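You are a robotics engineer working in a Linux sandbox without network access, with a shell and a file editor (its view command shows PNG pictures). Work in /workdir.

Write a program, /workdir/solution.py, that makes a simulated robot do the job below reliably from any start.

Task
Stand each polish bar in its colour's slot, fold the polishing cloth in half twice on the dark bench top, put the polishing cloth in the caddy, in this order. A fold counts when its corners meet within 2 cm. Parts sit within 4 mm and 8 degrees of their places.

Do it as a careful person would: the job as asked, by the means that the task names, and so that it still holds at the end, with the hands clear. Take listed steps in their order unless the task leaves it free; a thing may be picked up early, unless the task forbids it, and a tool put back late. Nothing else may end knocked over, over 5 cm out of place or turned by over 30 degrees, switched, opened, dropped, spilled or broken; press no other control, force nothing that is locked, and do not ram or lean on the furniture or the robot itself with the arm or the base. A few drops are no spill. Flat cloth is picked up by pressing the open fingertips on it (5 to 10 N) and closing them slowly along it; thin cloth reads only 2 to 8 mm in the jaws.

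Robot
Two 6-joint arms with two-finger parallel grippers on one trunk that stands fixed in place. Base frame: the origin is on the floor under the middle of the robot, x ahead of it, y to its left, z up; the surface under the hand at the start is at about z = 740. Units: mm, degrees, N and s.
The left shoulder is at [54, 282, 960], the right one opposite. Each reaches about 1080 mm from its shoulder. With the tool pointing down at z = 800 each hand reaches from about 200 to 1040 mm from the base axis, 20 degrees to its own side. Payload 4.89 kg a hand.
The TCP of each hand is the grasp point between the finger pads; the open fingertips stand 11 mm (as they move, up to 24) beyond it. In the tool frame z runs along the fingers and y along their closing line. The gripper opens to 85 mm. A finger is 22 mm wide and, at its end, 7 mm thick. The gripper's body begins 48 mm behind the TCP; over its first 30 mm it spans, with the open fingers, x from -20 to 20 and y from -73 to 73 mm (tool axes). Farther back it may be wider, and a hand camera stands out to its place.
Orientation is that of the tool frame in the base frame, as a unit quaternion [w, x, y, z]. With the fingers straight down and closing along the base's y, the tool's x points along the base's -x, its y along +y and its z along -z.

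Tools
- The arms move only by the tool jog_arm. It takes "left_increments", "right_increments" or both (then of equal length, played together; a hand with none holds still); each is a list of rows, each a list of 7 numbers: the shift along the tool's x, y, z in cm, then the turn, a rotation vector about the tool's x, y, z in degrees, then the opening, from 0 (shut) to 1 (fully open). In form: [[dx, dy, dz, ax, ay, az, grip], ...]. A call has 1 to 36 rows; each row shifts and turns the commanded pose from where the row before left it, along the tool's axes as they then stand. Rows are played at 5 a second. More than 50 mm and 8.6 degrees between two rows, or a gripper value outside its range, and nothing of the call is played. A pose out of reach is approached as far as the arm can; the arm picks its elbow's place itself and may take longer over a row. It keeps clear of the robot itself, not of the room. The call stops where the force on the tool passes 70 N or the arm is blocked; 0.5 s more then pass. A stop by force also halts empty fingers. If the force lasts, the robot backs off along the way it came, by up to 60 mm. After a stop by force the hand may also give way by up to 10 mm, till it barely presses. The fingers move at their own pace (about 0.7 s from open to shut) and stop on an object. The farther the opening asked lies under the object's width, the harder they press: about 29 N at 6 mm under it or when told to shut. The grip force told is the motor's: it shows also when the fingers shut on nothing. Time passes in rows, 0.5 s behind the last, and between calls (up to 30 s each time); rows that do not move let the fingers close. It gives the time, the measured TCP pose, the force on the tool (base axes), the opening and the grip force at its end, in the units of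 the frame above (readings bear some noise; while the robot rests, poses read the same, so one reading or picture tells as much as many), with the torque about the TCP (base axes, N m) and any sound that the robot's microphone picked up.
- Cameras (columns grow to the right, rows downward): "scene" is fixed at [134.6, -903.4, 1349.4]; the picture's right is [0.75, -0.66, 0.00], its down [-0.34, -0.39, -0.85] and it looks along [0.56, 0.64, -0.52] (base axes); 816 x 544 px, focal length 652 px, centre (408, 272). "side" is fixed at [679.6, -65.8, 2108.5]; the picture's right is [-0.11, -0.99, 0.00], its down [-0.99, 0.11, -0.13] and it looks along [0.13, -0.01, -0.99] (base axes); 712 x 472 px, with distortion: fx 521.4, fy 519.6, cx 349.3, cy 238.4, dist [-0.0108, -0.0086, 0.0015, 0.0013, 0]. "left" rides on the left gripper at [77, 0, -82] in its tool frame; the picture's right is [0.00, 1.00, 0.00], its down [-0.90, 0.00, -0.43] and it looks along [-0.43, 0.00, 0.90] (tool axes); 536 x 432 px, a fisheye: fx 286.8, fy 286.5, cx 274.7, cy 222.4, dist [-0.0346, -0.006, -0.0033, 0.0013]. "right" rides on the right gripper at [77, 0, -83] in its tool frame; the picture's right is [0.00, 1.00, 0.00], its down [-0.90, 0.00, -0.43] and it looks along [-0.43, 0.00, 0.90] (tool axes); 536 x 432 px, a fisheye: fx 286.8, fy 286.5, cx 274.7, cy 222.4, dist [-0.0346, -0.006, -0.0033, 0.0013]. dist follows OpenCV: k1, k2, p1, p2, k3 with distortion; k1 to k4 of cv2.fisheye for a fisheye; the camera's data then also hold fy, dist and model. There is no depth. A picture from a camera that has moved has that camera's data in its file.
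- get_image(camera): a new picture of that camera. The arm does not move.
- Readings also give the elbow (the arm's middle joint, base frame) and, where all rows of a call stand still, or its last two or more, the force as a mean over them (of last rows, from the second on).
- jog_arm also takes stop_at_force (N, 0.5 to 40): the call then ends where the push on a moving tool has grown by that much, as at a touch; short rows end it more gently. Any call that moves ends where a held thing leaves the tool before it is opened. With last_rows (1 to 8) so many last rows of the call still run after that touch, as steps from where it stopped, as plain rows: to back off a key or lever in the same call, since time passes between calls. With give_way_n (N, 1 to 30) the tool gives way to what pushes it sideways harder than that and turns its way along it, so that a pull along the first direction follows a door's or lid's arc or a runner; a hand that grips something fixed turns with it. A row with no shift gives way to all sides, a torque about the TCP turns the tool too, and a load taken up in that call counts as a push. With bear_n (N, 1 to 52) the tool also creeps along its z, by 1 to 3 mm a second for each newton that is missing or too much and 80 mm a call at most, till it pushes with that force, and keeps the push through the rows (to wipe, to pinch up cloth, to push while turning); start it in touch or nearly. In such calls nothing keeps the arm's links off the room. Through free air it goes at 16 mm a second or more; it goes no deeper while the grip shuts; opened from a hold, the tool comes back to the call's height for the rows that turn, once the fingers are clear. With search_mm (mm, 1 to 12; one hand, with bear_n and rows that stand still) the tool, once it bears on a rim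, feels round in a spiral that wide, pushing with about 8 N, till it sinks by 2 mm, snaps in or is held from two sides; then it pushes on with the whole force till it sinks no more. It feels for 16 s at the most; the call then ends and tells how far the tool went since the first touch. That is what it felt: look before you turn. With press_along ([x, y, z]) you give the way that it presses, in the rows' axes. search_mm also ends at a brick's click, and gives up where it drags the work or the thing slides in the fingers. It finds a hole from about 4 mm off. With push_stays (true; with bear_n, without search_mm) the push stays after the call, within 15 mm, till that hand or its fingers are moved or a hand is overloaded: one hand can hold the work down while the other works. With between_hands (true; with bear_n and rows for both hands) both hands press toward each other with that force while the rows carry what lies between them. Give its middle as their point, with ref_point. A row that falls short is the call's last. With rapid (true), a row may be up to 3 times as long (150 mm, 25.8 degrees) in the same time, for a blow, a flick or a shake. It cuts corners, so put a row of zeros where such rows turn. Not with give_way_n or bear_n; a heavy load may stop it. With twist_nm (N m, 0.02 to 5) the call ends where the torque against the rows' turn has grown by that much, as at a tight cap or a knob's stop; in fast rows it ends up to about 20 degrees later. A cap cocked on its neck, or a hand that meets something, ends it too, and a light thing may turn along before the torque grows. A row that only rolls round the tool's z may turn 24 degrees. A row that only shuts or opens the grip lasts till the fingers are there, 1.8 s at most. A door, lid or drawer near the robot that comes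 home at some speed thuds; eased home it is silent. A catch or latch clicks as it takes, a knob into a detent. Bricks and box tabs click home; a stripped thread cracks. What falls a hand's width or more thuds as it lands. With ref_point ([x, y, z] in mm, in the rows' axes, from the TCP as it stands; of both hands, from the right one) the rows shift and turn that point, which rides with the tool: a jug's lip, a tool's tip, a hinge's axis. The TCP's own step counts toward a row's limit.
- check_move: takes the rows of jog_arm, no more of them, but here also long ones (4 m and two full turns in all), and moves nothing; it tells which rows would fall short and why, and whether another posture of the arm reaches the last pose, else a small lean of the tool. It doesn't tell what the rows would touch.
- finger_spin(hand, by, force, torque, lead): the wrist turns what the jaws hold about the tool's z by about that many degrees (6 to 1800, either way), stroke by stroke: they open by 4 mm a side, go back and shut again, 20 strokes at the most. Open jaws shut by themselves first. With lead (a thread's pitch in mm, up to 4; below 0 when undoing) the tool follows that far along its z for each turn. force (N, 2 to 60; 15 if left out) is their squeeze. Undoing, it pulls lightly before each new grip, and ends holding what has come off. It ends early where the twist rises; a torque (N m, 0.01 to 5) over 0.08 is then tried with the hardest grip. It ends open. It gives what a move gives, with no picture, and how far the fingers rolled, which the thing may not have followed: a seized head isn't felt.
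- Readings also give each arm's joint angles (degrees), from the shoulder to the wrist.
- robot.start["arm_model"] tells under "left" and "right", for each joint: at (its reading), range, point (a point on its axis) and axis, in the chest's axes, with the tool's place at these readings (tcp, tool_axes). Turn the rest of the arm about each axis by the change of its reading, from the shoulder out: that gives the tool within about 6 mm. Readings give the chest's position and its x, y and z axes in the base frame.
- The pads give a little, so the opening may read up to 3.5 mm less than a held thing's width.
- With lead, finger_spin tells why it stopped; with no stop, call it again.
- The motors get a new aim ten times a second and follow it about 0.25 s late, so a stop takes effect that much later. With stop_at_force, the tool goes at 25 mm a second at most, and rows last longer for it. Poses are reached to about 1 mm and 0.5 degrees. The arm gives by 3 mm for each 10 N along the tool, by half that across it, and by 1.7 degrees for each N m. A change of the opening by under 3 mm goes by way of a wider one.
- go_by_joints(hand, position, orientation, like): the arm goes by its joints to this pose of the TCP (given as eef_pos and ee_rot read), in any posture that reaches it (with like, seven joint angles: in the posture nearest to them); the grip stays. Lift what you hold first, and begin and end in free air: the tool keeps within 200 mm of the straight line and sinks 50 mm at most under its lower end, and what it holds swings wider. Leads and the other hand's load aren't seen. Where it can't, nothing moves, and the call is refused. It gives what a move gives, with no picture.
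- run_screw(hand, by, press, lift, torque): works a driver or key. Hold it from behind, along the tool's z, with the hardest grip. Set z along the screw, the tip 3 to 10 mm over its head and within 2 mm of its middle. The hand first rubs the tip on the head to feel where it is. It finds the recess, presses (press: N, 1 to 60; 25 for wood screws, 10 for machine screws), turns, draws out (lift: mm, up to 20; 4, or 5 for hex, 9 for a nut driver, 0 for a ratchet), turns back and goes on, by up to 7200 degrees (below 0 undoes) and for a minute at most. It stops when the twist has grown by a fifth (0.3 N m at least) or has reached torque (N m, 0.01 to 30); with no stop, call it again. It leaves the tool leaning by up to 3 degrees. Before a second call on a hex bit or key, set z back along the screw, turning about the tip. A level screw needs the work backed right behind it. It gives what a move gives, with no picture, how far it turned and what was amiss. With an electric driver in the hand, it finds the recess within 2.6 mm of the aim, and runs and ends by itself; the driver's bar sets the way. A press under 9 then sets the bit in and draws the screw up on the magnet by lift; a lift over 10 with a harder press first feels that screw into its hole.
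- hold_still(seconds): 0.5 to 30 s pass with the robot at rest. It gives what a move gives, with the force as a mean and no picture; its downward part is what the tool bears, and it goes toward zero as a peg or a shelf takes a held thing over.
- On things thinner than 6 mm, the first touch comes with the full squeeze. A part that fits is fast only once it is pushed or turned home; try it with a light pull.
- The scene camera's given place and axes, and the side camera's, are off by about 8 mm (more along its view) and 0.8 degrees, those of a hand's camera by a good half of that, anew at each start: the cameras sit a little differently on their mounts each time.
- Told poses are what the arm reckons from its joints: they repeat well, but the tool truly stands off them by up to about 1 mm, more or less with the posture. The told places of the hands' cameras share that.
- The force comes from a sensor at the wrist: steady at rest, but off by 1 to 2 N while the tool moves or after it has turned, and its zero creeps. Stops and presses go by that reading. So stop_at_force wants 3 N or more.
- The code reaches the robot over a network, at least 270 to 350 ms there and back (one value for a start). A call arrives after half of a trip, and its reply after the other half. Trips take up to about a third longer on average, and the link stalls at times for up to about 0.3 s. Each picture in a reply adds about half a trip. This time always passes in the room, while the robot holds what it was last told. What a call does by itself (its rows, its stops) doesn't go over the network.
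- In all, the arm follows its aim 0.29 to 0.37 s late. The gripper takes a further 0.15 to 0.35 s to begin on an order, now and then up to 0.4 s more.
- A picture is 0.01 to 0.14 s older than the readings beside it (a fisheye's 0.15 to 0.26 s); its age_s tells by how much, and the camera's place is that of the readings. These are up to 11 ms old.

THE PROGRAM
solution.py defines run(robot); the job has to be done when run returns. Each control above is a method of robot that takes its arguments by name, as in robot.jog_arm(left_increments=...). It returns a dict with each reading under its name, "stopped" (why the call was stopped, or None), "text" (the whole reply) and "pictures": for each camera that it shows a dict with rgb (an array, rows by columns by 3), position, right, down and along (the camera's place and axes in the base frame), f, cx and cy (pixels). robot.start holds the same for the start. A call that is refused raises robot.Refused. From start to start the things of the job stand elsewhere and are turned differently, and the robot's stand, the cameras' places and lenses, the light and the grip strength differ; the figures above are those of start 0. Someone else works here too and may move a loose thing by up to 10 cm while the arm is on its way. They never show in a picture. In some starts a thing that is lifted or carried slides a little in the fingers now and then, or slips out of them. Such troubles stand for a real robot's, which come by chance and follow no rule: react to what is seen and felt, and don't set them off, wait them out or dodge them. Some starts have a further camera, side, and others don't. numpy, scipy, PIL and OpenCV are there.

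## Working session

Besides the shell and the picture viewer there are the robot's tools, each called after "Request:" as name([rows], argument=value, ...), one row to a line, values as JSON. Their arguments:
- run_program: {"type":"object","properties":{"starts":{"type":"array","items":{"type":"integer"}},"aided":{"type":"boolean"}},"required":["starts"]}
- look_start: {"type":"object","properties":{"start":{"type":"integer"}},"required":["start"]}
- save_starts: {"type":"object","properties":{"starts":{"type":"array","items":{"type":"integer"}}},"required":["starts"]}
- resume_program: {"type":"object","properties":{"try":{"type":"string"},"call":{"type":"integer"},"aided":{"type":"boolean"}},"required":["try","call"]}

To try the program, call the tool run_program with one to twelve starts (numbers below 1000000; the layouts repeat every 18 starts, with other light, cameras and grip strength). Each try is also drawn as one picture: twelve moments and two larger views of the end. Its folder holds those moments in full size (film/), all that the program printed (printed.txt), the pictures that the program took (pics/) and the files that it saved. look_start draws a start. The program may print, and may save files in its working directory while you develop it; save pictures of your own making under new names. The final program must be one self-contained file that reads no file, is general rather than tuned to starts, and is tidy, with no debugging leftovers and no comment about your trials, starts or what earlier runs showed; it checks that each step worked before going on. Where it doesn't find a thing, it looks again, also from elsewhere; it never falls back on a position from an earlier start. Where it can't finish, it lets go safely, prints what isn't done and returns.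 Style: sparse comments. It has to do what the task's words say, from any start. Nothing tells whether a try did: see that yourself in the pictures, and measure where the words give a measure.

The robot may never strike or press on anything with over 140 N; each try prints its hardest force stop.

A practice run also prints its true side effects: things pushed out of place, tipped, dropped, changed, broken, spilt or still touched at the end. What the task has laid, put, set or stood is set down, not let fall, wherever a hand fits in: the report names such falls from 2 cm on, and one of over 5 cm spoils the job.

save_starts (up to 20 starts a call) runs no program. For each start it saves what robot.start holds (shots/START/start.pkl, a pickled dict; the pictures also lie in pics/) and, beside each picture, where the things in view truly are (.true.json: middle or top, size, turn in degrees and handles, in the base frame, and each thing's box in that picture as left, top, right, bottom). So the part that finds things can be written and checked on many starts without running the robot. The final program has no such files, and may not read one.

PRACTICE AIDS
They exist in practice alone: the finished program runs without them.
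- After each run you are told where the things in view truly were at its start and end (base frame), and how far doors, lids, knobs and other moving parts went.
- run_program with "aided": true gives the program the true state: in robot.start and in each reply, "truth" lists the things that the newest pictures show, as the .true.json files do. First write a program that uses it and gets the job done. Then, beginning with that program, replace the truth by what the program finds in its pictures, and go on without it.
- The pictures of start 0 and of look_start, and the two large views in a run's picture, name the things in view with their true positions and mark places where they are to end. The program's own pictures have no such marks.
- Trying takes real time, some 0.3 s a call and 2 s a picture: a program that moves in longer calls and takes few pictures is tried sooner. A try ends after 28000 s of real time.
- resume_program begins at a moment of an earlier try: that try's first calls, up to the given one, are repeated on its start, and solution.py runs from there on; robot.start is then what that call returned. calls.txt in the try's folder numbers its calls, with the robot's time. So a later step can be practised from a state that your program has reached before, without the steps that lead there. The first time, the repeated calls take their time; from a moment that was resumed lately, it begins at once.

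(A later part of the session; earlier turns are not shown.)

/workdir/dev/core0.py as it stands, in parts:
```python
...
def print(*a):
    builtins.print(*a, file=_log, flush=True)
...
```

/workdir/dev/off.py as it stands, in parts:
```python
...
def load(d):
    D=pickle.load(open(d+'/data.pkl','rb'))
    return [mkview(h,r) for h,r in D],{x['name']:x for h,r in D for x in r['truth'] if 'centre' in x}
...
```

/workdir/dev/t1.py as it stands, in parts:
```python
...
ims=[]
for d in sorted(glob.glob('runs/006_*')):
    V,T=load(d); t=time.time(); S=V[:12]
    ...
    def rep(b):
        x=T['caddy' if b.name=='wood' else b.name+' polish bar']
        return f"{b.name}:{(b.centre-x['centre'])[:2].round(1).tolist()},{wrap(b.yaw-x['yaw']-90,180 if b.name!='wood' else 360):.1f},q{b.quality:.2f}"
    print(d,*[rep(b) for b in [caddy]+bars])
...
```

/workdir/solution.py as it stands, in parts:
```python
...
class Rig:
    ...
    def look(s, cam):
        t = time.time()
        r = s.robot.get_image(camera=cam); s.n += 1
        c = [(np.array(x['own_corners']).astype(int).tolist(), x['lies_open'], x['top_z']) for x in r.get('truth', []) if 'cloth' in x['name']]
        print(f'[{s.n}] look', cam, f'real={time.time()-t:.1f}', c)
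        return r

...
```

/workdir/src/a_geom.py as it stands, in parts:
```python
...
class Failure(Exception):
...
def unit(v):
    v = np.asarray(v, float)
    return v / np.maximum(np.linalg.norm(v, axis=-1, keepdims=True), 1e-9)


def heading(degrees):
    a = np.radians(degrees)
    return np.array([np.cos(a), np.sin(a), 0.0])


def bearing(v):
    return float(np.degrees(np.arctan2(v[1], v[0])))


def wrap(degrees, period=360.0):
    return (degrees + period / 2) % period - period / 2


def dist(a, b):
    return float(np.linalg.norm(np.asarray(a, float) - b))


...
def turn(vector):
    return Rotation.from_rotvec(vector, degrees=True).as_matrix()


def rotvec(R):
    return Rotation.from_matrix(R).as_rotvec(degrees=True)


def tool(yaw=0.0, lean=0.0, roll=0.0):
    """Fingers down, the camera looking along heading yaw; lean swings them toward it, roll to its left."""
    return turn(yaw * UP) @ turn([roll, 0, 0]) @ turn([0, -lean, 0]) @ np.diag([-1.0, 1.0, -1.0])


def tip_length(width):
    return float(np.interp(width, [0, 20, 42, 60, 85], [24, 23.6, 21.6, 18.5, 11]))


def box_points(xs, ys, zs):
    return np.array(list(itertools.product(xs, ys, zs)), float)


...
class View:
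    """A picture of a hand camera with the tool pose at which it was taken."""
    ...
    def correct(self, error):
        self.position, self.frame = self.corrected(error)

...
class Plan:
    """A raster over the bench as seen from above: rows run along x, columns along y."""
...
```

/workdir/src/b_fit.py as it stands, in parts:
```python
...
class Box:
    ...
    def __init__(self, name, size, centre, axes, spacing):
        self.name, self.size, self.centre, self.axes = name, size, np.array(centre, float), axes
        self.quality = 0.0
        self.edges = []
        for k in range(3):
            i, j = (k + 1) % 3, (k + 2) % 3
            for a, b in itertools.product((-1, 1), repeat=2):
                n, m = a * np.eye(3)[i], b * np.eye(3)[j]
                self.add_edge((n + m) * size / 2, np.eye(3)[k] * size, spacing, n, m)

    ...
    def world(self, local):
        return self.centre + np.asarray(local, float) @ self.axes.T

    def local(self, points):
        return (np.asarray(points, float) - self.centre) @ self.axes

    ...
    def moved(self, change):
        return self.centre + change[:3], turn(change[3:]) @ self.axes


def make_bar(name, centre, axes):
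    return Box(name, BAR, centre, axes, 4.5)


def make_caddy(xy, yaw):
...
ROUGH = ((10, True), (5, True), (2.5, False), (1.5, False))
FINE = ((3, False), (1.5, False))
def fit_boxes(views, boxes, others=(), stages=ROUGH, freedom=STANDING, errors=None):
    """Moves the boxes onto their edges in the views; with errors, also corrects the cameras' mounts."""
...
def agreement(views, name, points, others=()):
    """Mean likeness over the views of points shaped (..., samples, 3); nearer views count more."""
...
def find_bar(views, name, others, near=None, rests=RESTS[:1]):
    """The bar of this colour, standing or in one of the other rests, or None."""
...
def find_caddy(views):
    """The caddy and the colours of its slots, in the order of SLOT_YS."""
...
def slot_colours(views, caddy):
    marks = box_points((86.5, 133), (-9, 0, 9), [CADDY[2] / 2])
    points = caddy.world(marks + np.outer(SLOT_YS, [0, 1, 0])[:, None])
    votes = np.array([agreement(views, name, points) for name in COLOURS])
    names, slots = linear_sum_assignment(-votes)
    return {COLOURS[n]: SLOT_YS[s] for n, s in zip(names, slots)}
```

View /workdir/start0/pics/000_scene.png

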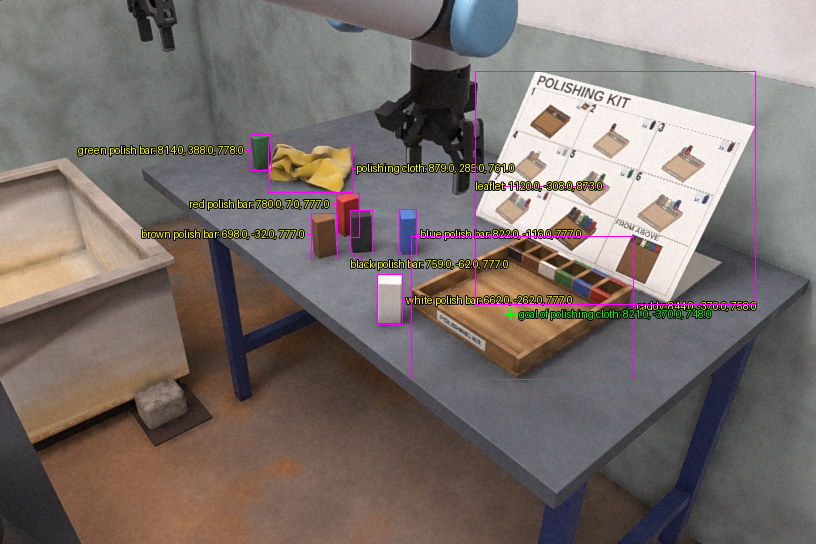

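```bash
cd /workdir; cat > src/c_arms.py <<'EOF'


# ---------------------------------------------------------------- arms

SIDE = {"left": 1.0, "right": -1.0}
OTHER = {"left": "right", "right": "left"}
SHOULDER = {hand: np.array([60.0, 420.0 * side, 960.0]) for hand, side in SIDE.items()}
TRAVEL_Z = 925.0


def pose(point, yaw=0.0, lean=0.0, roll=0.0):
    return np.array([*point, yaw, lean, roll], float)


def shifted(p, offset):
    return p + np.array([*offset, 0, 0, 0])


def raised(p, z):
    return shifted(p, (0, 0, max(z - p[2], 0)))


def angles_of(axes, near_yaw=0.0):
    yaw, roll, pitch = Rotation.from_matrix(axes @ tool()).as_euler("ZXY", degrees=True)
    return near_yaw + wrap(yaw - near_yaw), -pitch, roll


def reach_margin(hand, p):
    """Millimetres of stretch, or degrees of joint travel, that the arm has left at this pose."""
    side, axes = SIDE[hand], tool(*p[3:6])
    wrist = p[:3] - 242 * axes[:, 2] - SHOULDER[hand]
    azimuth = bearing(wrist) + side * np.degrees(np.arcsin(min(134 / np.hypot(*wrist[:2]), 1)))
    normal = heading(azimuth + 90)
    link = unit(np.cross(axes[:, 2], normal))
    stretch = np.linalg.norm((wrist - 100 * link) @ np.column_stack([heading(azimuth), UP]))
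    spin = np.degrees(np.arctan2(axes[:, 1] @ link, -axes[:, 0] @ link))
    tilt = np.degrees(np.arcsin(abs(axes[:, 2] @ normal)))
    return min(800 - stretch, stretch - 300, 160 - abs(spin), 165 - abs(p[3] - azimuth), 65 - tilt)


def reaches(hand, *poses):
    return all(reach_margin(hand, p) > 0 for p in poses)


class Arms:
    """Moves the hands through poses (x, y, z, yaw, lean, roll); a seventh number is the opening in mm."""

    def __init__(self, robot):
        self.robot = robot
        self.errors = {hand: np.zeros(6) for hand in HANDS}
        self.pose = {hand: np.zeros(6) for hand in HANDS}
        self._note(robot.start)
        self.opening = {hand: min(self.width(hand), 85.0) for hand in HANDS}

    def _note(self, reply):
        self.reply = reply
        for hand in HANDS:
            w, *vector = reply[hand + "_ee_rot"]
            axes = Rotation.from_quat([*vector, w]).as_matrix()
            self.pose[hand] = pose(reply[hand + "_eef_pos"], *angles_of(axes, self.pose[hand][3]))

    def width(self, hand):
        return float(self.reply[hand + "_gripper_width"])

    def force(self, hand):
        return np.array(self.reply[hand + "_wrist_force"], float)

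    def axes(self, hand):
        return tool(*self.pose[hand][3:])

    def move(self, paths, step=42.0, spin=8.0, least=1, **options):
        """Plays the hands' paths together; returns why the robot stopped early, or None."""
        now = {hand: np.append(self.pose[hand], self.opening[hand]) for hand in paths}
        rows = {hand: [] for hand in paths}
        for k in range(max(map(len, paths.values()))):
            goals = {hand: np.append(path[min(k, len(path) - 1)], now[hand][6])[:7] for hand, path in paths.items()}
            count = int(np.ceil(max(least, *(dist(goals[h][:3], now[h][:3]) / step for h in paths),
                                    *(np.abs(goals[h] - now[h])[3:6].sum() / spin for h in paths))))
            for hand in paths:
                for a, b in itertools.pairwise(np.linspace(now[hand], goals[hand], count + 1)):
                    axes = tool(*a[3:6])
                    rows[hand].append([*((b - a)[:3] @ axes / 10), *rotvec(axes.T @ tool(*b[3:6])), np.clip(b[6] / 85, 0, 1)])
            now = goals
        total = len(next(iter(rows.values())))
        for part in np.array_split(np.arange(total), -(-total // 36)):
            chunk = {hand: np.array(rows[hand])[part] for hand in paths}
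            self._note(self.robot.jog_arm(**{h + "_increments": c.tolist() for h, c in chunk.items()}, **options))
            self.opening.update({hand: 85 * c[-1, 6] for hand, c in chunk.items()})
            if self.reply["stopped"]:
                return self.reply["stopped"]
        return None

    def go(self, hand, *path, **options):
        return self.move({hand: path}, **options)

    def grip(self, hand, opening):
        return self.go(hand, np.append(self.pose[hand], opening))

    def route(self, hand, goal, height=TRAVEL_Z):
        """Up, across and down to the goal; the high parts are drawn in where the arm is too short."""
        corners = []
        for end in (self.pose[hand], goal):
            corner = raised(end[:6], height)
            for _ in range(40):
                if reaches(hand, corner):
                    break
                corner = shifted(corner, -4 * heading(bearing(corner[:3] - SHOULDER[hand])))
            corners.append(np.append(corner, end[6:]))
        return [*corners, goal]

    def travel(self, goals, height=TRAVEL_Z, **options):
        goals = dict(goals)
        if len(goals) == 1:
            (hand, goal), = goals.items()
            idle = OTHER[hand]
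            if SIDE[idle] * (self.pose[idle][1] - goal[1]) < 420:
                goals[idle] = pose((560, 480 * SIDE[idle], 1000))
        return self.move({hand: self.route(hand, goal, height) for hand, goal in goals.items()}, **options)

    def look(self, hand):
        picture = self.robot.get_image(camera=hand)["pictures"][hand]
        view = View(hand, picture, self.pose[hand][:3].copy(), self.axes(hand), self.width(hand))
        view.correct(self.errors[hand])
        return view
EOF
cat > dev/rk.py <<'EOF'
exec(open('/workdir/dev/off.py').read())
for xy in [(953,-420),(953,-182),(1003,-507),(1003,-420),(1003,-300),(1003,-182),(676,-124),(676,-300)]:
    out=[]
    for z in (832,880,925):
        out.append(next((l for l in range(0,45,2) if reach_margin('right',pose(at(xy,z),0,l))>0),None))
    print(xy,out)
EOF
python3 dev/rk.py; python3 - <<'EOF'
import json,glob
for s in range(18):
    f=f'/workdir/shots/{s}/pics/000_side.true.json'
    import os
    if not os.path.exists(f): f=glob.glob(f'/workdir/shots/{s}/**/*side*.true.json',recursive=True)[0]
    T=json.load(open(f)); T=T if isinstance(T,list) else T.get('things',T)
    print(s,' '.join(f"{t['name'][:3]}{[round(v) for v in t['centre'][:2]]}{round(t.get('yaw',0))}" for t in T if 'centre' in t).replace(', ',','))
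EOF
```

```text
(953, -420) [0, 0, 4]
(953, -182) [6, 8, 10]
(1003, -507) [12, 14, 16]
(1003, -420) [10, 12, 14]
(1003, -300) [12, 14, 16]
(1003, -182) [18, 20, 22]
(676, -124) [0, 0, 0]
(676, -300) [0, 0, 0]
0 bla[759,-62]61 bro[698,-32]78 whi[662,-262]-132 gre[814,388]83 blu[822,-116]146 red[780,7]-92 pol[879,285]0 cad[844,-370]-90 lea[1120,-308]-88
1 bla[759,-210]-84 bro[816,-107]-88 whi[642,-305]-85 gre[715,-13]87 blu[703,-211]-86 red[662,36]-18 pol[922,259]0 cad[844,-420]-90
2 bla[759,-253]78 bro[643,48]37 whi[622,-176]-17 gre[900,105]-142 blu[884,-220]-122 red[735,208]155 pol[950,287]0
3 bla[669,-501]117 bro[846,87]-4 whi[716,-254]-52 gre[793,12]-62 blu[636,-131]30 red[658,-67]143 pol[856,296]0 cad[844,-420]-90
4 bla[909,-139]-152 bro[709,-123]-124 whi[678,-184]-103 gre[737,212]-75 blu[745,-200]95 red[872,-31]158 pol[965,299]0 cad[844,-370]-90
5 bla[883,-148]-102 bro[898,139]-57 whi[674,-477]108 gre[681,137]131 blu[860,80]168 red[673,15]43 pol[945,347]0 cad[844,-320]-90
6 bla[647,57]-72 bro[751,462]-60 whi[664,-357]-77 gre[723,288]-10 blu[670,-481]145 red[764,228]154 pol[930,305]0
7 bla[754,-264]171 bro[850,307]-156 whi[702,-498]-124 gre[906,99]-115 blu[729,-134]-2 red[720,-49]-101 pol[991,208]0 cad[894,-420]-90
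8 bla[815,-532]118 bro[903,-13]-81 whi[681,-385]-18 gre[707,307]105 blu[661,-570]34 red[801,410]70 pol[886,261]0 cad[785,-212]90
9 bla[694,-463]-24 bro[769,132]-3 whi[707,-226]125 gre[715,49]51 blu[739,-56]41 red[901,136]160 pol[938,340]0 cad[894,-370]-90
10 bla[709,-257]-121 bro[748,45]138 whi[838,-158]82 gre[850,181]6 blu[769,-42]-13 red[732,143]20 pol[933,305]0 cad[894,-370]-90
11 bla[777,3]90 bro[888,93]-28 whi[697,-498]-152 gre[740,115]122 blu[698,-2]75 red[789,185]47 pol[944,346]0
12 bla[697,-39]99 bro[877,118]-165 whi[644,-233]-18 gre[769,483]172 blu[763,123]106 red[915,187]103 pol[949,301]0 cad[844,-320]-90
13 bla[654,-347]107 bro[662,201]0 whi[660,-520]-56 gre[769,39]169 blu[714,-203]-42 red[836,-9]176 pol[931,307]0 cad[844,-420]-90
14 bla[670,-195]-45 bro[813,96]-80 whi[651,-481]-87 gre[720,83]-45 blu[669,142]108 red[734,245]-100 pol[926,306]0 cad[844,-320]-90
15 bla[743,-25]30 bro[900,209]-39 whi[725,-234]171 gre[709,146]23 blu[851,-2]164 red[881,444]-77 pol[978,291]0
16 bla[776,-475]-166 bro[864,198]-122 whi[833,-171]80 gre[693,261]-17 blu[788,-5]3 red[936,135]48 pol[894,278]0 cad[844,-320]-90
17 bla[657,81]55 bro[682,303]-94 whi[661,-264]-70 gre[751,238]-61 blu[765,-81]-67 red[614,159]168 pol[901,361]0
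```

```bash
cd /workdir; python3 - <<'EOF'
import re
s=open('src/b_fit.py').read()
s=s.replace("""        self.quality = 0.0
        self.edges = []""","""        self.quality, self.frame = 0.0, np.eye(3)
        self.edges = []""")
s=s.replace("""        return self.centre + change[:3], turn(change[3:]) @ self.axes
""","""        return self.centre + self.frame @ change[:3], turn(self.frame @ change[3:]) @ self.axes
""")
s+='''

def refit_bar(views, bar, others, turns=(0, 30, 60, 90, 120, 150)):
    """The best of several fits that begin at different turns."""
    fits = [make_bar(bar.name, bar.centre, turn(a * UP) @ bar.axes) for a in turns]
    for fit in fits:
        fit_boxes(views, [fit], others)
        if fit.quality > 0.9:
            break
    return max(fits, key=lambda fit: fit.quality)
'''
open('src/b_fit.py','w').write(s)
EOF
cat > src/d_bars.py <<'EOF'


# ---------------------------------------------------------------- the bench and what is on it

SURVEY = ((720, 470, 1050, 0, 0), (720, 170, 1050, 0, 0), (800, 230, 930, 75, 0), (800, 330, 930, -75, 0),
          (760, 300, 900, 0, 30), (740, 300, 1000, 0, -15))
GRIP_DEPTH = 14.0
LEANS = (0, 8, 14, 18, 22, 26)


class Bench:
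    def __init__(self, arms):
        self.arms, self.caddy, self.slots, self.bars, self.views = arms, None, {}, {}, []

    def things(self, but=None):
        return [self.caddy] + [bar for name, bar in self.bars.items() if name != but]

    def slot(self, name, lift=0.0):
        return self.caddy.world([SLOT_X, self.slots[name], CADDY_FLOOR + (BAR[2] - CADDY[2]) / 2 + lift])

    def survey(self, stations=SURVEY, offset=(0, 0, 0)):
        self.views = []
        for x, y, z, yaw, lean in stations:
            goals = {hand: np.append(shifted(pose((x, y - 620 * (hand == "right"), z), yaw, lean), offset), 85) for hand in HANDS}
            self.arms.travel(goals)
            self.views += [self.arms.look(hand) for hand in HANDS]

    def find_all(self):
        for offset in ((0, 0, 0), (-40, 60, 40), (20, -60, 20)):
            self.survey(offset=offset)
            self.caddy = find_caddy(self.views)
            if self.caddy:
                break
        else:
            raise Failure("the caddy was not found")
        for name in COLOURS:
            self.bars.update({name: bar for bar in find_bar(self.views, name, self.things())[:1]})
        fit_boxes(self.views, self.things(), errors=self.arms.errors, stages=((12, True),) + ROUGH)
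        for name in list(self.bars):
            self.bars[name] = refit_bar(self.views, self.bars[name], self.things(name))
        fit_boxes(self.views, self.things(), errors=self.arms.errors, stages=FINE)
        self.slots = slot_colours(self.views, self.caddy)

    def bare(self, points):
        """Whether the survey showed bare bench top at all of these points."""
        return agreement(self.views, "bench", points[..., None, :]).min(-1) > 0.35


def hand_points(opening):
    """Points on the fingers, the gripper's body and the camera, in the tool frame."""
    w, tip = opening / 2, tip_length(opening)
    finger = np.vstack([box_points((-11, 0, 11), (w, w + 7), (tip,)), box_points((-11, 0, 11), (w + 13,), (tip - 10, tip - 25)),
                        box_points((-16, 16), (w + 26,), (-25,)), box_points((-20, 20), (35, 73), (-48,))])
    return np.vstack([finger, finger * [1, -1, 1], box_points((55, 77, 99), (-22, 0, 22), (-65, -100))])


def clearance(p, opening, things):
    points = p[:3] + hand_points(opening) @ tool(*p[3:6]).T
    gaps = [points[:, 2].min() - BENCH + 4]
    for thing in things:
        gap = thing.gap(points)
        if thing.name == "wood":
            inside = TRAY / 2 - np.abs(thing.local(points)[:, :2] - (TRAY_X, 0))
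            gap = np.maximum(gap, np.minimum(inside.min(1), points[:, 2] - BENCH - CADDY_FLOOR + 4))
        gaps.append(gap.min())
    return min(gaps)


def stands(bar):
    return abs(bar.axes[2, 2]) > 0.9


class Grasp:
    """A way to hold a bar: across its side of the given size, with the tool at this yaw and lean."""

    def __init__(self, hand, bar, side, yaw, lean):
        self.hand, self.side, self.size, self.opening = hand, side, BAR[side], BAR[side] + 16
        along, tip = tool(yaw, lean)[:, 2], tip_length(self.size)
        if stands(bar):
            point = bar.centre + UP * (BAR[2] - GRIP_DEPTH) / 2 - along * (tip + GRIP_DEPTH / 2 / along[2])
        else:
            low = bar.corners()[:, 2].min() + 4 + 11 * abs(np.sin(np.radians(lean)))
            point = at(bar.centre - 6 * np.sign(lean) * heading(yaw), low) - along * tip
        self.pose = pose(point, yaw, lean)
        self.hover = shifted(self.pose, (0, 0, 60 if stands(bar) else 90))
        self.hold(bar, self.pose)

    def hold(self, bar, p):
        axes = tool(*p[3:])
        self.offset, self.axes = (bar.centre - p[:3]) @ axes, axes.T @ bar.axes

    def bar_at(self, name, p):
        axes = tool(*p[3:])
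        bar = make_bar(name, p[:3] + axes @ self.offset, axes @ self.axes)
        bar.frame = axes
        return bar

    def upright_at(self, centre, yaw):
        """The tool pose that stands the held bar there, with the jaws' faces along that yaw."""
        long = self.axes[:, 2]
        leans = [wrap(np.degrees(np.arctan2(-s * long[0], -s * long[2]))) for s in (1, -1)]
        lean = min(leans, key=abs)
        return pose(centre - tool(yaw, lean) @ self.offset, yaw, lean)


def grasps(bar, things):
    """All grasps within reach and with room for the hand, the easiest first."""
    options = []
    for hand, side, flip in itertools.product(HANDS, (1, 0), (90, -90)):
        if abs(bar.axes[2, side]) > 0.5:
            continue
        yaw = wrap(bearing(bar.axes[:, side]) + flip)
        for lean in LEANS if stands(bar) else (25, 38, -52, -65):
            grasp = Grasp(hand, bar, side, yaw, lean)
            if reaches(hand, grasp.pose, grasp.hover):
                grasp.room = clearance(grasp.pose, grasp.opening, things)
                twist = abs(yaw - bearing(bar.centre - SHOULDER[hand]))
                grasp.cost = twist / 10 + abs(lean) / 3 + 6 * max(8 - grasp.room, 0) + abs(bar.centre[1] - SHOULDER[hand][1]) / 50
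                options.append(grasp)
    return sorted((grasp for grasp in options if grasp.room > 0), key=lambda grasp: grasp.cost)


def slot_yaw(bench, name, grasp):
    """The yaw at which this grasp takes the bar into its slot, or None."""
    for yaw in sorted((wrap(bench.caddy.yaw + flip) for flip in (0, 180)), key=abs):
        if grasp.side == 1 and reaches(grasp.hand, *(grasp.upright_at(bench.slot(name, lift), yaw) for lift in (0, 60))):
            return yaw
    return None


def direct_grasp(bench, bar):
    if stands(bar):
        return next((g for g in grasps(bar, bench.things(bar.name)) if slot_yaw(bench, bar.name, g) is not None), None)
    return None


def stopover(bench, bar, grasp):
    """A pose that stands the held bar on bare bench, where a hand can take it on to its slot."""
    things = bench.things(bar.name)
    spots = Plan((660, -560), (920, 420), 30).points(BENCH).reshape(-1, 3)
    spots = spots[bench.bare(spots[:, None] + box_points((-35, 0, 35), (-35, 0, 35), [0]))]
    room = np.min([thing.gap(spots + 20 * UP) for thing in things], 0)
    cost = np.linalg.norm(spots - bar.centre, axis=1) + 8 * np.maximum(80 - room, 0) + 2 * np.maximum(spots[:, 0] - 760, 0)
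    for spot in spots[np.argsort(cost)][:150]:
        for yaw in sorted((0, 45, -45, 90, -90), key=lambda a: abs(a - grasp.pose[3])):
            goal = grasp.upright_at(spot + UP * BAR[2] / 2, yaw)
            if reaches(grasp.hand, goal, shifted(goal, (0, 0, 90))) and clearance(goal, grasp.opening, things) > 12:
                if direct_grasp(bench, grasp.bar_at(bar.name, goal)):
                    return goal
    return None


def plan_bar(bench, name):
    """A grasp, and a stopover if that grasp cannot take the bar to its slot."""
    bar = bench.bars[name]
    grasp = direct_grasp(bench, bar)
    if grasp:
        return grasp, None
    for grasp in grasps(bar, bench.things(name))[:6]:
        goal = stopover(bench, bar, grasp)
        if goal is not None:
            return grasp, goal
    return None, None
EOF
cat > dev/t3.py <<'EOF'
exec(open('/workdir/dev/off.py').read())
class FA:
    def __init__(s): s.errors={h:np.zeros(6) for h in HANDS}
for d in sorted(glob.glob('runs/006_*')):
    V,T=load(d); t=time.time()
    b=Bench(FA()); b.survey=lambda **k:None; b.views=V[:12]
    b.find_all()
    def rep(b):
        x=T['caddy' if b.name=='wood' else b.name+' polish bar']
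        return f"{b.name}:{(b.centre-x['centre'])[:2].round(1).tolist()},{wrap(b.yaw-x['yaw']-90,180 if b.name!='wood' else 360):.1f},q{b.quality:.2f}"
    print(d,round(time.time()-t,1),*[rep(x) for x in b.things()])
    t=time.time(); out=[]
    for n in COLOURS:
        g,goal=plan_bar(b,n)
        out.append(f'{n}:None' if g is None else f"{n}:{g.hand[0]}{g.side},{g.pose[3]:.0f},{g.pose[4]:.0f},r{g.room:.0f}"+('' if goal is None else str(goal.round().astype(int).tolist())))
    print('    ',round(time.time()-t,1),*out)
EOF
python3 dev/t3.py
```

```text
runs/006_start0 6.2 wood:[-0.9, 0.3],0.1,q0.88 black:[-1.0, 1.4],2.3,q0.93 brown:[-0.9, 1.2],1.0,q0.96 white:[-1.6, 1.0],-0.5,q0.85 green:[-0.4, 2.8],3.6,q0.79 blue:[-0.9, 0.7],1.0,q0.90 red:[-1.4, 0.6],-1.5,q0.95
     0.8 black:r1,-27,8,r21 brown:r1,-11,8,r33 white:r1,-42,8,r35 green:l1,-3,0,r66[750, 310, 824, 45, 0, 0] blue:r1,57,8,r29 red:r1,-4,8,r21
runs/006_start12 5.0 wood:[-0.1, -0.3],0.1,q0.86 black:[0.2, -0.2],-1.6,q0.96 brown:[0.8, -0.3],0.0,q0.90 white:[-0.0, -0.3],-0.2,q0.87 green:[-0.0, 1.6],-1.2,q0.86 blue:[0.0, -0.8],-0.1,q0.95 red:[1.1, 0.3],0.8,q0.91
     0.9 black:r1,7,8,r65 brown:l0,15,0,r26[750, 220, 823, 0, 0, 0] white:r1,72,8,r43 green:l0,-9,0,r67[720, 340, 823, -45, 0, 0] blue:r1,16,8,r65 red:l1,14,0,r31[750, 220, 824, 0, 0, 0]
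runs/006_start16 5.5 wood:[-0.4, -1.0],0.1,q0.83 black:[0.4, -0.2],1.1,q0.92 brown:[-0.1, -0.1],1.1,q0.76 white:[-0.2, -0.8],0.6,q0.81 green:[-1.2, -0.6],-0.2,q0.91 blue:[-0.4, -0.7],0.7,q0.95 red:[-0.2, -0.3],-0.0,q0.88
     0.2 black:r1,-75,8,r35 brown:l1,-31,0,r63[750, 160, 824, 0, 0, 0] white:r1,-9,8,r27 green:r1,73,14,r64 blue:r1,94,8,r65 red:l1,-42,8,r59[748, 132, 824, -45, 8, 0]
runs/006_start17 6.8 wood:[-0.1, -0.1],0.1,q0.78 black:[-1.2, -0.8],-0.2,q0.84 brown:[-0.6, 0.1],-1.3,q0.86 white:[-0.3, -0.1],0.9,q0.85 green:[-0.4, -0.2],0.3,q0.88 blue:[0.1, -0.3],0.2,q0.88 red:[-0.1, -0.8],0.9,q0.94
     0.1 black:r1,-35,8,r48 brown:r1,-5,26,r50 white:r1,21,8,r38 green:r1,29,14,r37 blue:r1,23,8,r53 red:r1,79,8,r39
runs/006_start3 5.6 wood:[-1.5, -0.9],-0.1,q0.82 black:[-1.6, -1.4],-1.0,q0.92 brown:[-0.5, -0.3],0.4,q0.93 white:[-1.3, -0.5],0.6,q0.88 green:[-0.5, -0.3],0.6,q0.98 blue:[-0.7, 0.3],-2.2,q0.91 red:[-0.7, -0.6],1.2,q0.93
     0.1 black:r1,26,8,r32 brown:r1,86,18,r41 white:r1,39,8,r36 green:r1,29,8,r50 blue:r1,-62,8,r15 red:r1,54,8,r36
runs/006_start6 5.5 wood:[-0.5, -0.1],0.0,q0.84 black:[-0.8, -0.0],-5.4,q0.90 brown:[-1.0, 1.5],2.8,q0.83 white:[-1.1, 0.6],0.1,q0.94 green:[-0.8, -0.3],0.0,q0.85 blue:[-1.1, 0.4],-0.5,q0.77 red:[-0.8, -0.3],1.1,q0.89
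     0.6 black:r1,13,8,r65 brown:l1,33,0,r66[660, 370, 824, 45, 0, 0] white:r1,13,8,r38 green:r1,80,22,r18 blue:r1,54,8,r60 red:r1,65,18,r18
runs/006_start7 6.5 wood:[0.4, -1.1],-0.1,q0.86 black:[1.1, -0.6],0.3,q0.78 brown:[0.4, 1.2],0.3,q0.87 white:[-0.5, -0.1],-1.5,q0.83 green:[0.5, -1.1],-2.4,q0.90 blue:[0.1, -0.7],-1.4,q0.85 red:[1.2, 0.3],1.2,q0.92
     0.2 black:r1,81,14,r39 brown:l0,24,0,r67[750, 310, 823, -45, 0, 0] white:r1,-35,14,r42 green:l1,-27,8,r65[748, 102, 824, -45, 8, 0] blue:r1,87,14,r47 red:r1,-10,14,r33
runs/006_start8 5.0 wood:[-0.5, -0.3],-0.4,q0.88 black:[1.0, 0.0],-1.0,q0.97 brown:[-1.1, -0.9],1.5,q0.97 white:[-0.3, -0.5],-2.2,q0.90 green:[-1.8, 0.8],1.4,q0.91 blue:[0.5, 0.3],-4.4,q0.99 red:[-1.1, 1.3],-1.1,q0.84
     0.1 black:r1,27,0,r66 brown:r1,10,14,r62 white:r1,70,0,r50 green:l1,16,0,r66 blue:r1,-60,0,r66 red:l1,-21,0,r66
```

```bash
cd /workdir; cat >> src/d_bars.py <<'EOF'


# ---------------------------------------------------------------- the bars

GOOD_FIT = 0.5


def look_for_bar(bench, name, views, near=None):
    """Fits the bar anew from these views, standing or lying; returns whether it was found."""
    others = bench.things(name)
    for rests in (RESTS[:1], RESTS[1:]):
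        fits = [refit_bar(views, bar, others, (0, 90)) for bar in find_bar(views, name, others, near, rests)[:3]]
        best = max(fits, key=lambda bar: bar.quality, default=None)
        if best and best.quality > GOOD_FIT + 0.1:
            bench.bars[name] = best
            return True
    return False


def search_bar(bench, name, hand=None):
    """Looks round the place where the bar was last, then over the whole bench."""
    arms, last = bench.arms, bench.bars.pop(name, None)
    if last and hand:
        views = []
        for side in (-1, 1):
            azimuth = bearing(last.centre - SHOULDER[hand]) + 30 * side
            goal = pose(at(last.centre - 90 * heading(azimuth), 960), azimuth, 5)
            arms.travel({hand: np.append(arms.route(hand, goal)[1], 85)})
            views.append(arms.look(hand))
        if look_for_bar(bench, name, views, last.centre):
            return True
    for offset in ((0, 0, 0), (40, -70, 0)):
        bench.survey(offset=offset)
        if look_for_bar(bench, name, bench.views):
            return True
    return False


def holds_bar(arms, grasp):
    return abs(arms.width(grasp.hand) - grasp.size + 1) < 4


def pick_bar(bench, name):
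    """Returns the grasp and the stopover, if any, once the bar is held and lifted."""
    arms = bench.arms
    grasp, goal = plan_bar(bench, name)
    if grasp is None:
        return None, None
    hand, bar = grasp.hand, bench.bars[name]
    arms.travel({hand: np.append(grasp.hover, 70)})
    fit = refit_bar([arms.look(hand)], bar, bench.things(name), (0, 25, -25))
    note('refit', fit, bar)
    if fit.quality < GOOD_FIT:
        search_bar(bench, name, hand)
        return None, None
    bench.bars[name] = fit
    yaw = grasp.pose[3] + wrap(bearing(fit.axes[:, grasp.side]) + 90 - grasp.pose[3], 180)
    grasp = Grasp(hand, fit, grasp.side, yaw, grasp.pose[4])
    if dist(fit.centre, bar.centre) > 12 or reach_margin(hand, grasp.pose) < -5:
        return None, None
    arms.go(hand, np.append(grasp.hover, grasp.opening), shifted(grasp.pose, (0, 0, 26 if stands(fit) else 44)), step=25)
    if not arms.go(hand, grasp.pose, step=5, stop_at_force=8):
        arms.grip(hand, 0)
        if holds_bar(arms, grasp):
            arms.go(hand, shifted(arms.pose[hand], (0, 0, 12)), grasp.hover, step=20)
            return grasp, goal
        arms.grip(hand, grasp.opening)
    arms.go(hand, grasp.hover)
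    search_bar(bench, name, hand)
    return None, None


IN_HAND = np.array([8, 1.0, 8, 0.5, 10, 0.5])


def check_hold(bench, name, grasp):
    """Measures how the bar sits in the fingers; returns the view, or None if the bar is gone."""
    arms, hand = bench.arms, grasp.hand
    if not holds_bar(arms, grasp):
        return None
    view = arms.look(hand)
    bar = grasp.bar_at(name, arms.pose[hand])
    before = bar.centre.copy()
    fit_boxes([view], [bar], stages=((16, True),) + ROUGH, freedom=IN_HAND)
    note('hold', bar, ((bar.centre - before) @ arms.axes(hand)).round(1))
    if bar.quality > 0.35:
        grasp.hold(bar, arms.pose[hand])
    return view


def lower_bar(arms, grasp, goal):
    """Lowers the held bar till it bears; returns how far above the goal it stopped."""
    arms.go(grasp.hand, shifted(goal, (0, 0, -4)), step=5, stop_at_force=5)
    return arms.pose[grasp.hand][2] - goal[2]


def release_bar(arms, grasp, gap):
    arms.grip(grasp.hand, grasp.size + gap)
    arms.go(grasp.hand, shifted(arms.pose[grasp.hand], (0, 0, 25)), step=10)
    arms.go(grasp.hand, arms.route(grasp.hand, arms.pose[grasp.hand])[0])


def stand_bar(bench, name, grasp, goal):
    arms, hand = bench.arms, grasp.hand
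    centre = grasp.bar_at(name, goal).centre
    arms.travel({hand: shifted(goal, (0, 0, 45))}, height=TRAVEL_Z + 15, step=32)
    if check_hold(bench, name, grasp) is None:
        return False
    goal = grasp.upright_at(centre, goal[3])
    arms.go(hand, shifted(goal, (0, 0, 45)), shifted(goal, (0, 0, 10)), step=20)
    lower_bar(arms, grasp, goal)
    held = holds_bar(arms, grasp)
    bench.bars[name] = grasp.bar_at(name, goal)
    release_bar(arms, grasp, 16)
    return held


def track_caddy(bench, view, held):
    """Refines the caddy's place from a close view; returns whether it is still there."""
    fit = make_caddy(bench.caddy.centre, bench.caddy.yaw)
    fit_boxes([view], [fit], [*bench.bars.values(), held], stages=ROUGH[1:])
    note('caddy', fit, bench.caddy)
    if fit.quality > 0.4:
        bench.caddy = fit
    return fit.quality > 0.4


def slot_bar(bench, name, grasp):
    arms, hand = bench.arms, grasp.hand
    yaw = slot_yaw(bench, name, grasp)
    depth = CADDY[2] - CADDY_FLOOR

    def above(lift):
        return grasp.upright_at(bench.slot(name, lift), yaw + wrap(bench.caddy.yaw - yaw, 180))

    bench.bars.pop(name)
    arms.travel({hand: shifted(above(depth + 35), -45 * heading(yaw))}, height=TRAVEL_Z + 15, step=32)
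    for attempt in range(3):
        view = check_hold(bench, name, grasp)
        if view is None:
            return False
        track_caddy(bench, view, grasp.bar_at(name, arms.pose[hand]))
        arms.go(hand, above(depth + 30), above(depth + 6), step=20)
        note('above')
        short = lower_bar(arms, grasp, above(0))
        note('short', short)
        if short > 4 and holds_bar(arms, grasp):
            arms.go(hand, arms.pose[hand], least=3, bear_n=8, search_mm=5, press_along=(-UP @ arms.axes(hand)).tolist())
            short = arms.pose[hand][2] - above(0)[2]
            note('short2', short, arms.reply['text'][:300])
        if short < 4 and holds_bar(arms, grasp):
            bench.bars[name] = make_bar(name, bench.slot(name), bench.caddy.axes)
            release_bar(arms, grasp, 5)
            return True
        arms.go(hand, above(depth + 30), step=15)
    raise Failure("the " + name + " bar would not go into its slot")


def place_bar(bench, name):
    for _ in range(8):
        if name not in bench.bars and not search_bar(bench, name):
            return False
        grasp, goal = pick_bar(bench, name)
        if grasp is None:
            continue
        if goal is None and slot_bar(bench, name, grasp):
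            return True
        if goal is None or not stand_bar(bench, name, grasp, goal):
            bench.bars[name] = grasp.bar_at(name, bench.arms.pose[grasp.hand])
            search_bar(bench, name, grasp.hand)
    return False
EOF
cat > dev/harness.py <<'EOF'


# ---- dev harness
import os, pickle, time, traceback
_log = open('log.txt', 'a')
START = int(''.join(ch for ch in os.getcwd().split('start')[-1].split('_')[0] if ch.isdigit()) or 0)
TRUTH = {}
VIEWS = []
def _fmt(x):
    if isinstance(x, Box):
        t = TRUTH.get('caddy' if x.name == 'wood' else x.name + ' polish bar')
        s = f"{x.name}{x.centre.round(1).tolist()} yaw{x.yaw:.1f} q{x.quality:.2f}"
        if t: s += f" E{(x.centre - t['centre']).round(1).tolist()},{wrap(x.yaw - t['yaw'] - 90, 180):.1f},tilt{t.get('tilt')}"
        return s
    if isinstance(x, np.ndarray): return str(x.round(1).tolist())
    if isinstance(x, float): return f'{x:.2f}'
    return str(x)
def note(*a):
    print('   #', *map(_fmt, a), file=_log, flush=True)
class Spy:
    def __init__(s, robot):
        s.r = robot; s.start = robot.start; s.Refused = robot.Refused; s.n = 0; s.t0 = time.time(); s.take(robot.start)
    def take(s, r):
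        for t in r.get('truth', []) or []:
            if 'centre' in t: TRUTH[t['name']] = t
    def jog_arm(s, **k):
        r = s.r.jog_arm(**k); s.n += 1; s.take(r)
        o = {a: b for a, b in k.items() if 'incr' not in a}
        for h in HANDS:
            if h + '_increments' in k:
                print(f"[{s.n}] t={r['time']:.0f}/{time.time()-s.t0:.0f} {h[0]} n={len(k[h+'_increments'])} p={r[h+'_eef_pos']} F={r[h+'_wrist_force']} w={r[h+'_gripper_width']} gf={r[h+'_gripper_force']}".replace(', ', ','), o or '', (r['stopped'] or '')[:70], file=_log, flush=True)
        return r
    def get_image(s, **k):
        r = s.r.get_image(**k); s.n += 1; s.take(r)
        c = [(np.array(x['own_corners']).astype(int).tolist(), x['lies_open'], x['top_z']) for x in r.get('truth', []) or [] if 'cloth' in x['name']]
        print(f'[{s.n}] look', k['camera'], str(c).replace(', ', ','), file=_log, flush=True)
        s.shot = r
        return r
    def __getattr__(s, k): return getattr(s.r, k)
_look = Arms.look
def _spy_look(self, hand):
    v = _look(self, hand)
    with open('views.pkl', 'ab') as f:
        pickle.dump(dict(n=self.robot.n, hand=hand, picture=self.robot.shot['pictures'][hand], tcp=v.tcp, axes=v.axes, width=v.width, error=self.errors[hand].copy(), truth=self.robot.shot.get('truth')), f)
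    return v
Arms.look = _spy_look
def run(robot):
    try:
        main(Spy(robot))
    except Exception:
        note(traceback.format_exc()); print(traceback.format_exc()[-300:])
EOF
cat > dev/m1.py <<'EOF'
def main(robot):
    global GRIP_DEPTH
    GRIP_DEPTH = (10, 14, 18)[START % 3]
    arms = Arms(robot); bench = Bench(arms)
    bench.find_all()
    note(*bench.things(), arms.errors)
    order = COLOURS if START % 2 == 0 else [COLOURS[i] for i in (0, 2, 1, 4, 3, 5)]
    for name in order:
        note('=====', name)
        note(name, place_bar(bench, name))
    arms.look('right')
EOF
cat > dev/build.sh <<'EOF'
#!/bin/sh
cd /workdir; cat src/[a-z]_*.py dev/harness.py "$@" > solution.py; python3 -c "import ast;ast.parse(open('solution.py').read())"
EOF
chmod +x dev/build.sh; dev/build.sh dev/m1.py
```

```text
(no output)
```

Request:
run_program(starts=[0,3,4,7,8,5], aided=true)

```text
start 0: the program ran to its end; ended at 121 s after 40 calls; force stops 0; side effects: kit black is still touched; picture: runs/007_start0/film.png
truly, at the start (base frame, mm): black polish bar middle [759.0, -62.0, 777.0], turned 61.0 degrees; brown polish bar middle [698.0, -32.0, 777.0], turned 78.0 degrees; white polish bar middle [662.0, -262.0, 777.0], turned -132.0 degrees; green polish bar middle [814.0, 388.0, 778.0], turned 83.0 degrees; blue polish bar middle [822.0, -116.0, 777.0], turned 146.0 degrees; red polish bar middle [780.0, 7.0, 777.0], turned -92.0 degrees; polishing cloth middle [879.0, 285.0, 761.0], its own corners [[825.0, 374.0, 741.0], [832.0, 270.0, 743.0], [834.0, 236.0, 750.0], [983.0, 351.0, 741.0]], 25% lying open; dark bench top top [945.0, -40.0, 740.0], turned -90.0 degrees; caddy top [821.0, -370.0, 748.0], turned -90.0 degrees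; caddy middle [844.0, -370.0, 758.0], turned -90.0 degrees; leaflet middle [1120.0, -308.0, 873.0], turned -88.0 degrees
truly, at the end (base frame, mm): black polish bar middle [949.0, -286.0, 840.0], turned 90.0 degrees; brown polish bar middle [698.0, -32.0, 777.0], turned 78.0 degrees; white polish bar middle [662.0, -262.0, 777.0], turned -132.0 degrees; green polish bar middle [814.0, 388.0, 778.0], turned 83.0 degrees; blue polish bar middle [822.0, -116.0, 777.0], turned 146.0 degrees; red polish bar middle [780.0, 7.0, 777.0], turned -92.0 degrees; polishing cloth middle [879.0, 285.0, 761.0], its own corners [[825.0, 374.0, 741.0], [832.0, 270.0, 743.0], [834.0, 236.0, 750.0], [983.0, 351.0, 741.0]], 25% lying open; dark bench top top [945.0, -40.0, 740.0], turned -90.0 degrees; caddy top [830.0, -369.0, 748.0], turned -91.0 degrees; caddy middle [853.0, -370.0, 758.0], turned -91.0 degrees; leaflet middle [1120.0, -308.0, 873.0], turned -88.0 degrees
 907, in place_bar
    if goal is None and slot_bar(bench, name, grasp):
                        ~~~~~~~~^^^^^^^^^^^^^^^^^^^^
  File "solution.py", line 897, in slot_bar
    raise Failure("the " + name + " bar would not go into its slot")
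<run_path>.Failure: the black bar would not go into its slot

start 3: the program ran to its end; ended at 122 s after 40 calls; force stops 0; side effects: kit black is still touched; picture: runs/007_start3/film.png
truly, at the start (base frame, mm): black polish bar middle [669.0, -501.0, 777.0], turned 117.0 degrees; brown polish bar middle [846.0, 87.0, 777.0], turned -4.0 degrees; white polish bar middle [716.0, -254.0, 777.0], turned -52.0 degrees; green polish bar middle [793.0, 12.0, 777.0], turned -62.0 degrees; blue polish bar middle [636.0, -131.0, 777.0], turned 30.0 degrees; red polish bar middle [658.0, -67.0, 777.0], turned 143.0 degrees; polishing cloth middle [856.0, 296.0, 760.0], its own corners [[757.0, 335.0, 744.0], [830.0, 291.0, 742.0], [818.0, 233.0, 741.0], [909.0, 385.0, 741.0]], 23% lying open; dark bench top top [945.0, -90.0, 740.0], turned -90.0 degrees; caddy top [821.0, -420.0, 748.0], turned -90.0 degrees; caddy middle [844.0, -420.0, 758.0], turned -90.0 degrees
truly, at the end (base frame, mm): black polish bar middle [935.0, -333.0, 842.0], turned 91.0 degrees; brown polish bar middle [846.0, 87.0, 777.0], turned -4.0 degrees; white polish bar middle [716.0, -254.0, 777.0], turned -52.0 degrees; green polish bar middle [793.0, 12.0, 777.0], turned -62.0 degrees; blue polish bar middle [636.0, -131.0, 777.0], turned 30.0 degrees; red polish bar middle [658.0, -67.0, 777.0], turned 143.0 degrees; polishing cloth middle [856.0, 296.0, 760.0], its own corners [[757.0, 335.0, 744.0], [830.0, 291.0, 742.0], [818.0, 233.0, 741.0], [909.0, 385.0, 741.0]], 23% lying open; dark bench top top [945.0, -90.0, 740.0], turned -90.0 degrees; caddy top [805.0, -423.0, 748.0], turned -88.0 degrees; caddy middle [828.0, -422.0, 758.0], turned -88.0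 degrees; leaflet middle [1165.0, -413.0, 873.0], turned -94.0 degrees
 907, in place_bar
    if goal is None and slot_bar(bench, name, grasp):
                        ~~~~~~~~^^^^^^^^^^^^^^^^^^^^
  File "solution.py", line 897, in slot_bar
    raise Failure("the " + name + " bar would not go into its slot")
<run_path>.Failure: the black bar would not go into its slot

start 4: the program ran to its end; ended at 121 s after 40 calls; force stops 0; side effects: kit black is still touched; picture: runs/007_start4/film.png
truly, at the start (base frame, mm): black polish bar middle [909.0, -139.0, 777.0], turned -152.0 degrees; brown polish bar middle [709.0, -123.0, 777.0], turned -124.0 degrees; white polish bar middle [678.0, -184.0, 777.0], turned -103.0 degrees; green polish bar middle [737.0, 212.0, 777.0], turned -75.0 degrees; blue polish bar middle [745.0, -200.0, 777.0], turned 95.0 degrees; red polish bar middle [872.0, -31.0, 777.0], turned 158.0 degrees; polishing cloth middle [965.0, 299.0, 762.0], its own corners [[866.0, 330.0, 754.0], [924.0, 282.0, 743.0], [950.0, 212.0, 741.0], [1035.0, 391.0, 741.0]], 25% lying open; dark bench top top [945.0, -40.0, 740.0], turned -90.0 degrees; caddy top [821.0, -370.0, 748.0], turned -90.0 degrees; caddy middle [844.0, -370.0, 758.0], turned -90.0 degrees
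truly, at the end (base frame, mm): black polish bar middle [938.0, -276.0, 841.0], turned -89.0 degrees; brown polish bar middle [709.0, -123.0, 777.0], turned -124.0 degrees; white polish bar middle [678.0, -184.0, 777.0], turned -103.0 degrees; green polish bar middle [737.0, 212.0, 777.0], turned -75.0 degrees; blue polish bar middle [745.0, -200.0, 777.0], turned 95.0 degrees; red polish bar middle [872.0, -31.0, 777.0], turned 158.0 degrees; polishing cloth middle [965.0, 299.0, 762.0], its own corners [[866.0, 330.0, 754.0], [924.0, 282.0, 743.0], [950.0, 212.0, 741.0], [1035.0, 391.0, 741.0]], 25% lying open; dark bench top top [945.0, -40.0, 740.0], turned -90.0 degrees; caddy top [821.0, -365.0, 748.0], turned -88.0 degrees; caddy middle [844.0, -364.0, 758.0], turned -88.0 degrees; leaflet middle [1122.0, -380.0, 873.0], turned -92.0 degrees
 907, in place_bar
    if goal is None and slot_bar(bench, name, grasp):
                        ~~~~~~~~^^^^^^^^^^^^^^^^^^^^
  File "solution.py", line 897, in slot_bar
    raise Failure("the " + name + " bar would not go into its slot")
<run_path>.Failure: the black bar would not go into its slot

start 7: the program ran to its end; ended at 119 s after 40 calls; force stops 0; side effects: kit black is still touched; picture: runs/007_start7/film.png
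truly, at the start (base frame, mm): black polish bar middle [754.0, -264.0, 777.0], turned 171.0 degrees; brown polish bar middle [850.0, 307.0, 777.0], turned -156.0 degrees; white polish bar middle [702.0, -498.0, 777.0], turned -124.0 degrees; green polish bar middle [906.0, 99.0, 777.0], turned -115.0 degrees; blue polish bar middle [729.0, -134.0, 777.0], turned -2.0 degrees; red polish bar middle [720.0, -49.0, 777.0], turned -101.0 degrees; polishing cloth middle [991.0, 208.0, 760.0], its own corners [[898.0, 263.0, 742.0], [956.0, 196.0, 741.0], [940.0, 159.0, 741.0], [1078.0, 273.0, 741.0]], 22% lying open; dark bench top top [995.0, -90.0, 740.0], turned -90.0 degrees; caddy top [871.0, -420.0, 748.0], turned -90.0 degrees; caddy middle [894.0, -420.0, 758.0], turned -90.0 degrees
truly, at the end (base frame, mm): black polish bar middle [991.0, -338.0, 839.0], turned 89.0 degrees; brown polish bar middle [850.0, 307.0, 777.0], turned -156.0 degrees; white polish bar middle [702.0, -498.0, 777.0], turned -124.0 degrees; green polish bar middle [906.0, 99.0, 777.0], turned -115.0 degrees; blue polish bar middle [729.0, -134.0, 777.0], turned -2.0 degrees; red polish bar middle [720.0, -49.0, 777.0], turned -101.0 degrees; polishing cloth middle [991.0, 208.0, 760.0], its own corners [[898.0, 263.0, 742.0], [956.0, 196.0, 741.0], [940.0, 159.0, 741.0], [1078.0, 273.0, 741.0]], 22% lying open; dark bench top top [995.0, -90.0, 740.0], turned -90.0 degrees; caddy top [869.0, -426.0, 748.0], turned -90.0 degrees; caddy middle [892.0, -426.0, 758.0], turned -90.0 degrees; leaflet middle [1211.0, -402.0, 873.0], turned -86.0 degrees
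 907, in place_bar
    if goal is None and slot_bar(bench, name, grasp):
                        ~~~~~~~~^^^^^^^^^^^^^^^^^^^^
  File "solution.py", line 897, in slot_bar
    raise Failure("the " + name + " bar would not go into its slot")
<run_path>.Failure: the black bar would not go into its slot

start 8: the program ran to its end; ended at 150 s after 54 calls; force stops 0; side effects: kit brown is still touched; picture: runs/007_start8/film.png
truly, at the start (base frame, mm): black polish bar middle [815.0, -532.0, 777.0], turned 118.0 degrees; brown polish bar middle [903.0, -13.0, 777.0], turned -81.0 degrees; white polish bar middle [681.0, -385.0, 777.0], turned -18.0 degrees; green polish bar middle [707.0, 307.0, 777.0], turned 105.0 degrees; blue polish bar middle [661.0, -570.0, 777.0], turned 34.0 degrees; red polish bar middle [801.0, 410.0, 777.0], turned 70.0 degrees; polishing cloth middle [886.0, 261.0, 757.0], its own corners [[797.0, 323.0, 741.0], [864.0, 269.0, 746.0], [877.0, 194.0, 765.0], [935.0, 363.0, 741.0]], 26% lying open; dark bench top top [945.0, -90.0, 740.0], turned -90.0 degrees; caddy top [808.0, -212.0, 748.0], turned 90.0 degrees; caddy middle [785.0, -212.0, 758.0], turned 90.0 degrees
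truly, at the end (base frame, mm): black polish bar middle [673.0, -296.0, 785.0], turned 89.0 degrees; brown polish bar middle [687.0, -264.0, 819.0], turned -91.0 degrees; white polish bar middle [681.0, -385.0, 777.0], turned -18.0 degrees; green polish bar middle [707.0, 307.0, 777.0], turned 105.0 degrees; blue polish bar middle [661.0, -570.0, 777.0], turned 34.0 degrees; red polish bar middle [801.0, 410.0, 777.0], turned 70.0 degrees; polishing cloth middle [886.0, 261.0, 757.0], its own corners [[797.0, 323.0, 741.0], [864.0, 269.0, 746.0], [877.0, 194.0, 765.0], [935.0, 363.0, 741.0]], 26% lying open; dark bench top top [945.0, -90.0, 740.0], turned -90.0 degrees; caddy top [807.0, -211.0, 748.0], turned 89.0 degrees; caddy middle [784.0, -211.0, 758.0], turned 89.0 degrees; leaflet middle [1057.0, -273.0, 873.0], turned -91.0 degrees
 907, in place_bar
    if goal is None and slot_bar(bench, name, grasp):
                        ~~~~~~~~^^^^^^^^^^^^^^^^^^^^
  File "solution.py", line 897, in slot_bar
    raise Failure("the " + name + " bar would not go into its slot")
<run_path>.Failure: the brown bar would not go into its slot

start 5: the program ran to its end; ended at 164 s after 58 calls; force stops 0; side effects: kit white is still touched; picture: runs/007_start5/film.png
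truly, at the start (base frame, mm): black polish bar middle [883.0, -148.0, 777.0], turned -102.0 degrees; brown polish bar middle [898.0, 139.0, 777.0], turned -57.0 degrees; white polish bar middle [674.0, -477.0, 777.0], turned 108.0 degrees; green polish bar middle [681.0, 137.0, 777.0], turned 131.0 degrees; blue polish bar middle [860.0, 80.0, 777.0], turned 168.0 degrees; red polish bar middle [673.0, 15.0, 777.0], turned 43.0 degrees; polishing cloth middle [945.0, 347.0, 759.0], its own corners [[850.0, 388.0, 745.0], [921.0, 354.0, 741.0], [929.0, 275.0, 755.0], [1031.0, 448.0, 741.0]], 27% lying open; dark bench top top [945.0, 10.0, 740.0], turned -90.0 degrees; caddy top [821.0, -320.0, 748.0], turned -90.0 degrees; caddy middle [844.0, -320.0, 758.0], turned -90.0 degrees
truly, at the end (base frame, mm): black polish bar middle [994.0, -238.0, 779.0], turned -90.0 degrees; brown polish bar middle [898.0, 139.0, 777.0], turned -57.0 degrees; white polish bar middle [936.0, -303.0, 841.0], turned 91.0 degrees; green polish bar middle [681.0, 137.0, 777.0], turned 131.0 degrees; blue polish bar middle [860.0, 80.0, 777.0], turned 168.0 degrees; red polish bar middle [673.0, 15.0, 777.0], turned 43.0 degrees; polishing cloth middle [945.0, 347.0, 759.0], its own corners [[850.0, 388.0, 745.0], [921.0, 354.0, 741.0], [929.0, 275.0, 755.0], [1031.0, 448.0, 741.0]], 27% lying open; dark bench top top [945.0, 10.0, 740.0], turned -90.0 degrees; caddy top [813.0, -324.0, 748.0], turned -89.0 degrees; caddy middle [836.0, -324.0, 758.0], turned -89.0 degrees; leaflet middle [1124.0, -347.0, 873.0], turned -88.0 degrees
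 907, in place_bar
    if goal is None and slot_bar(bench, name, grasp):
                        ~~~~~~~~^^^^^^^^^^^^^^^^^^^^
  File "solution.py", line 897, in slot_bar
    raise Failure("the " + name + " bar would not go into its slot")
<run_path>.Failure: the white bar would not go into its slot
```

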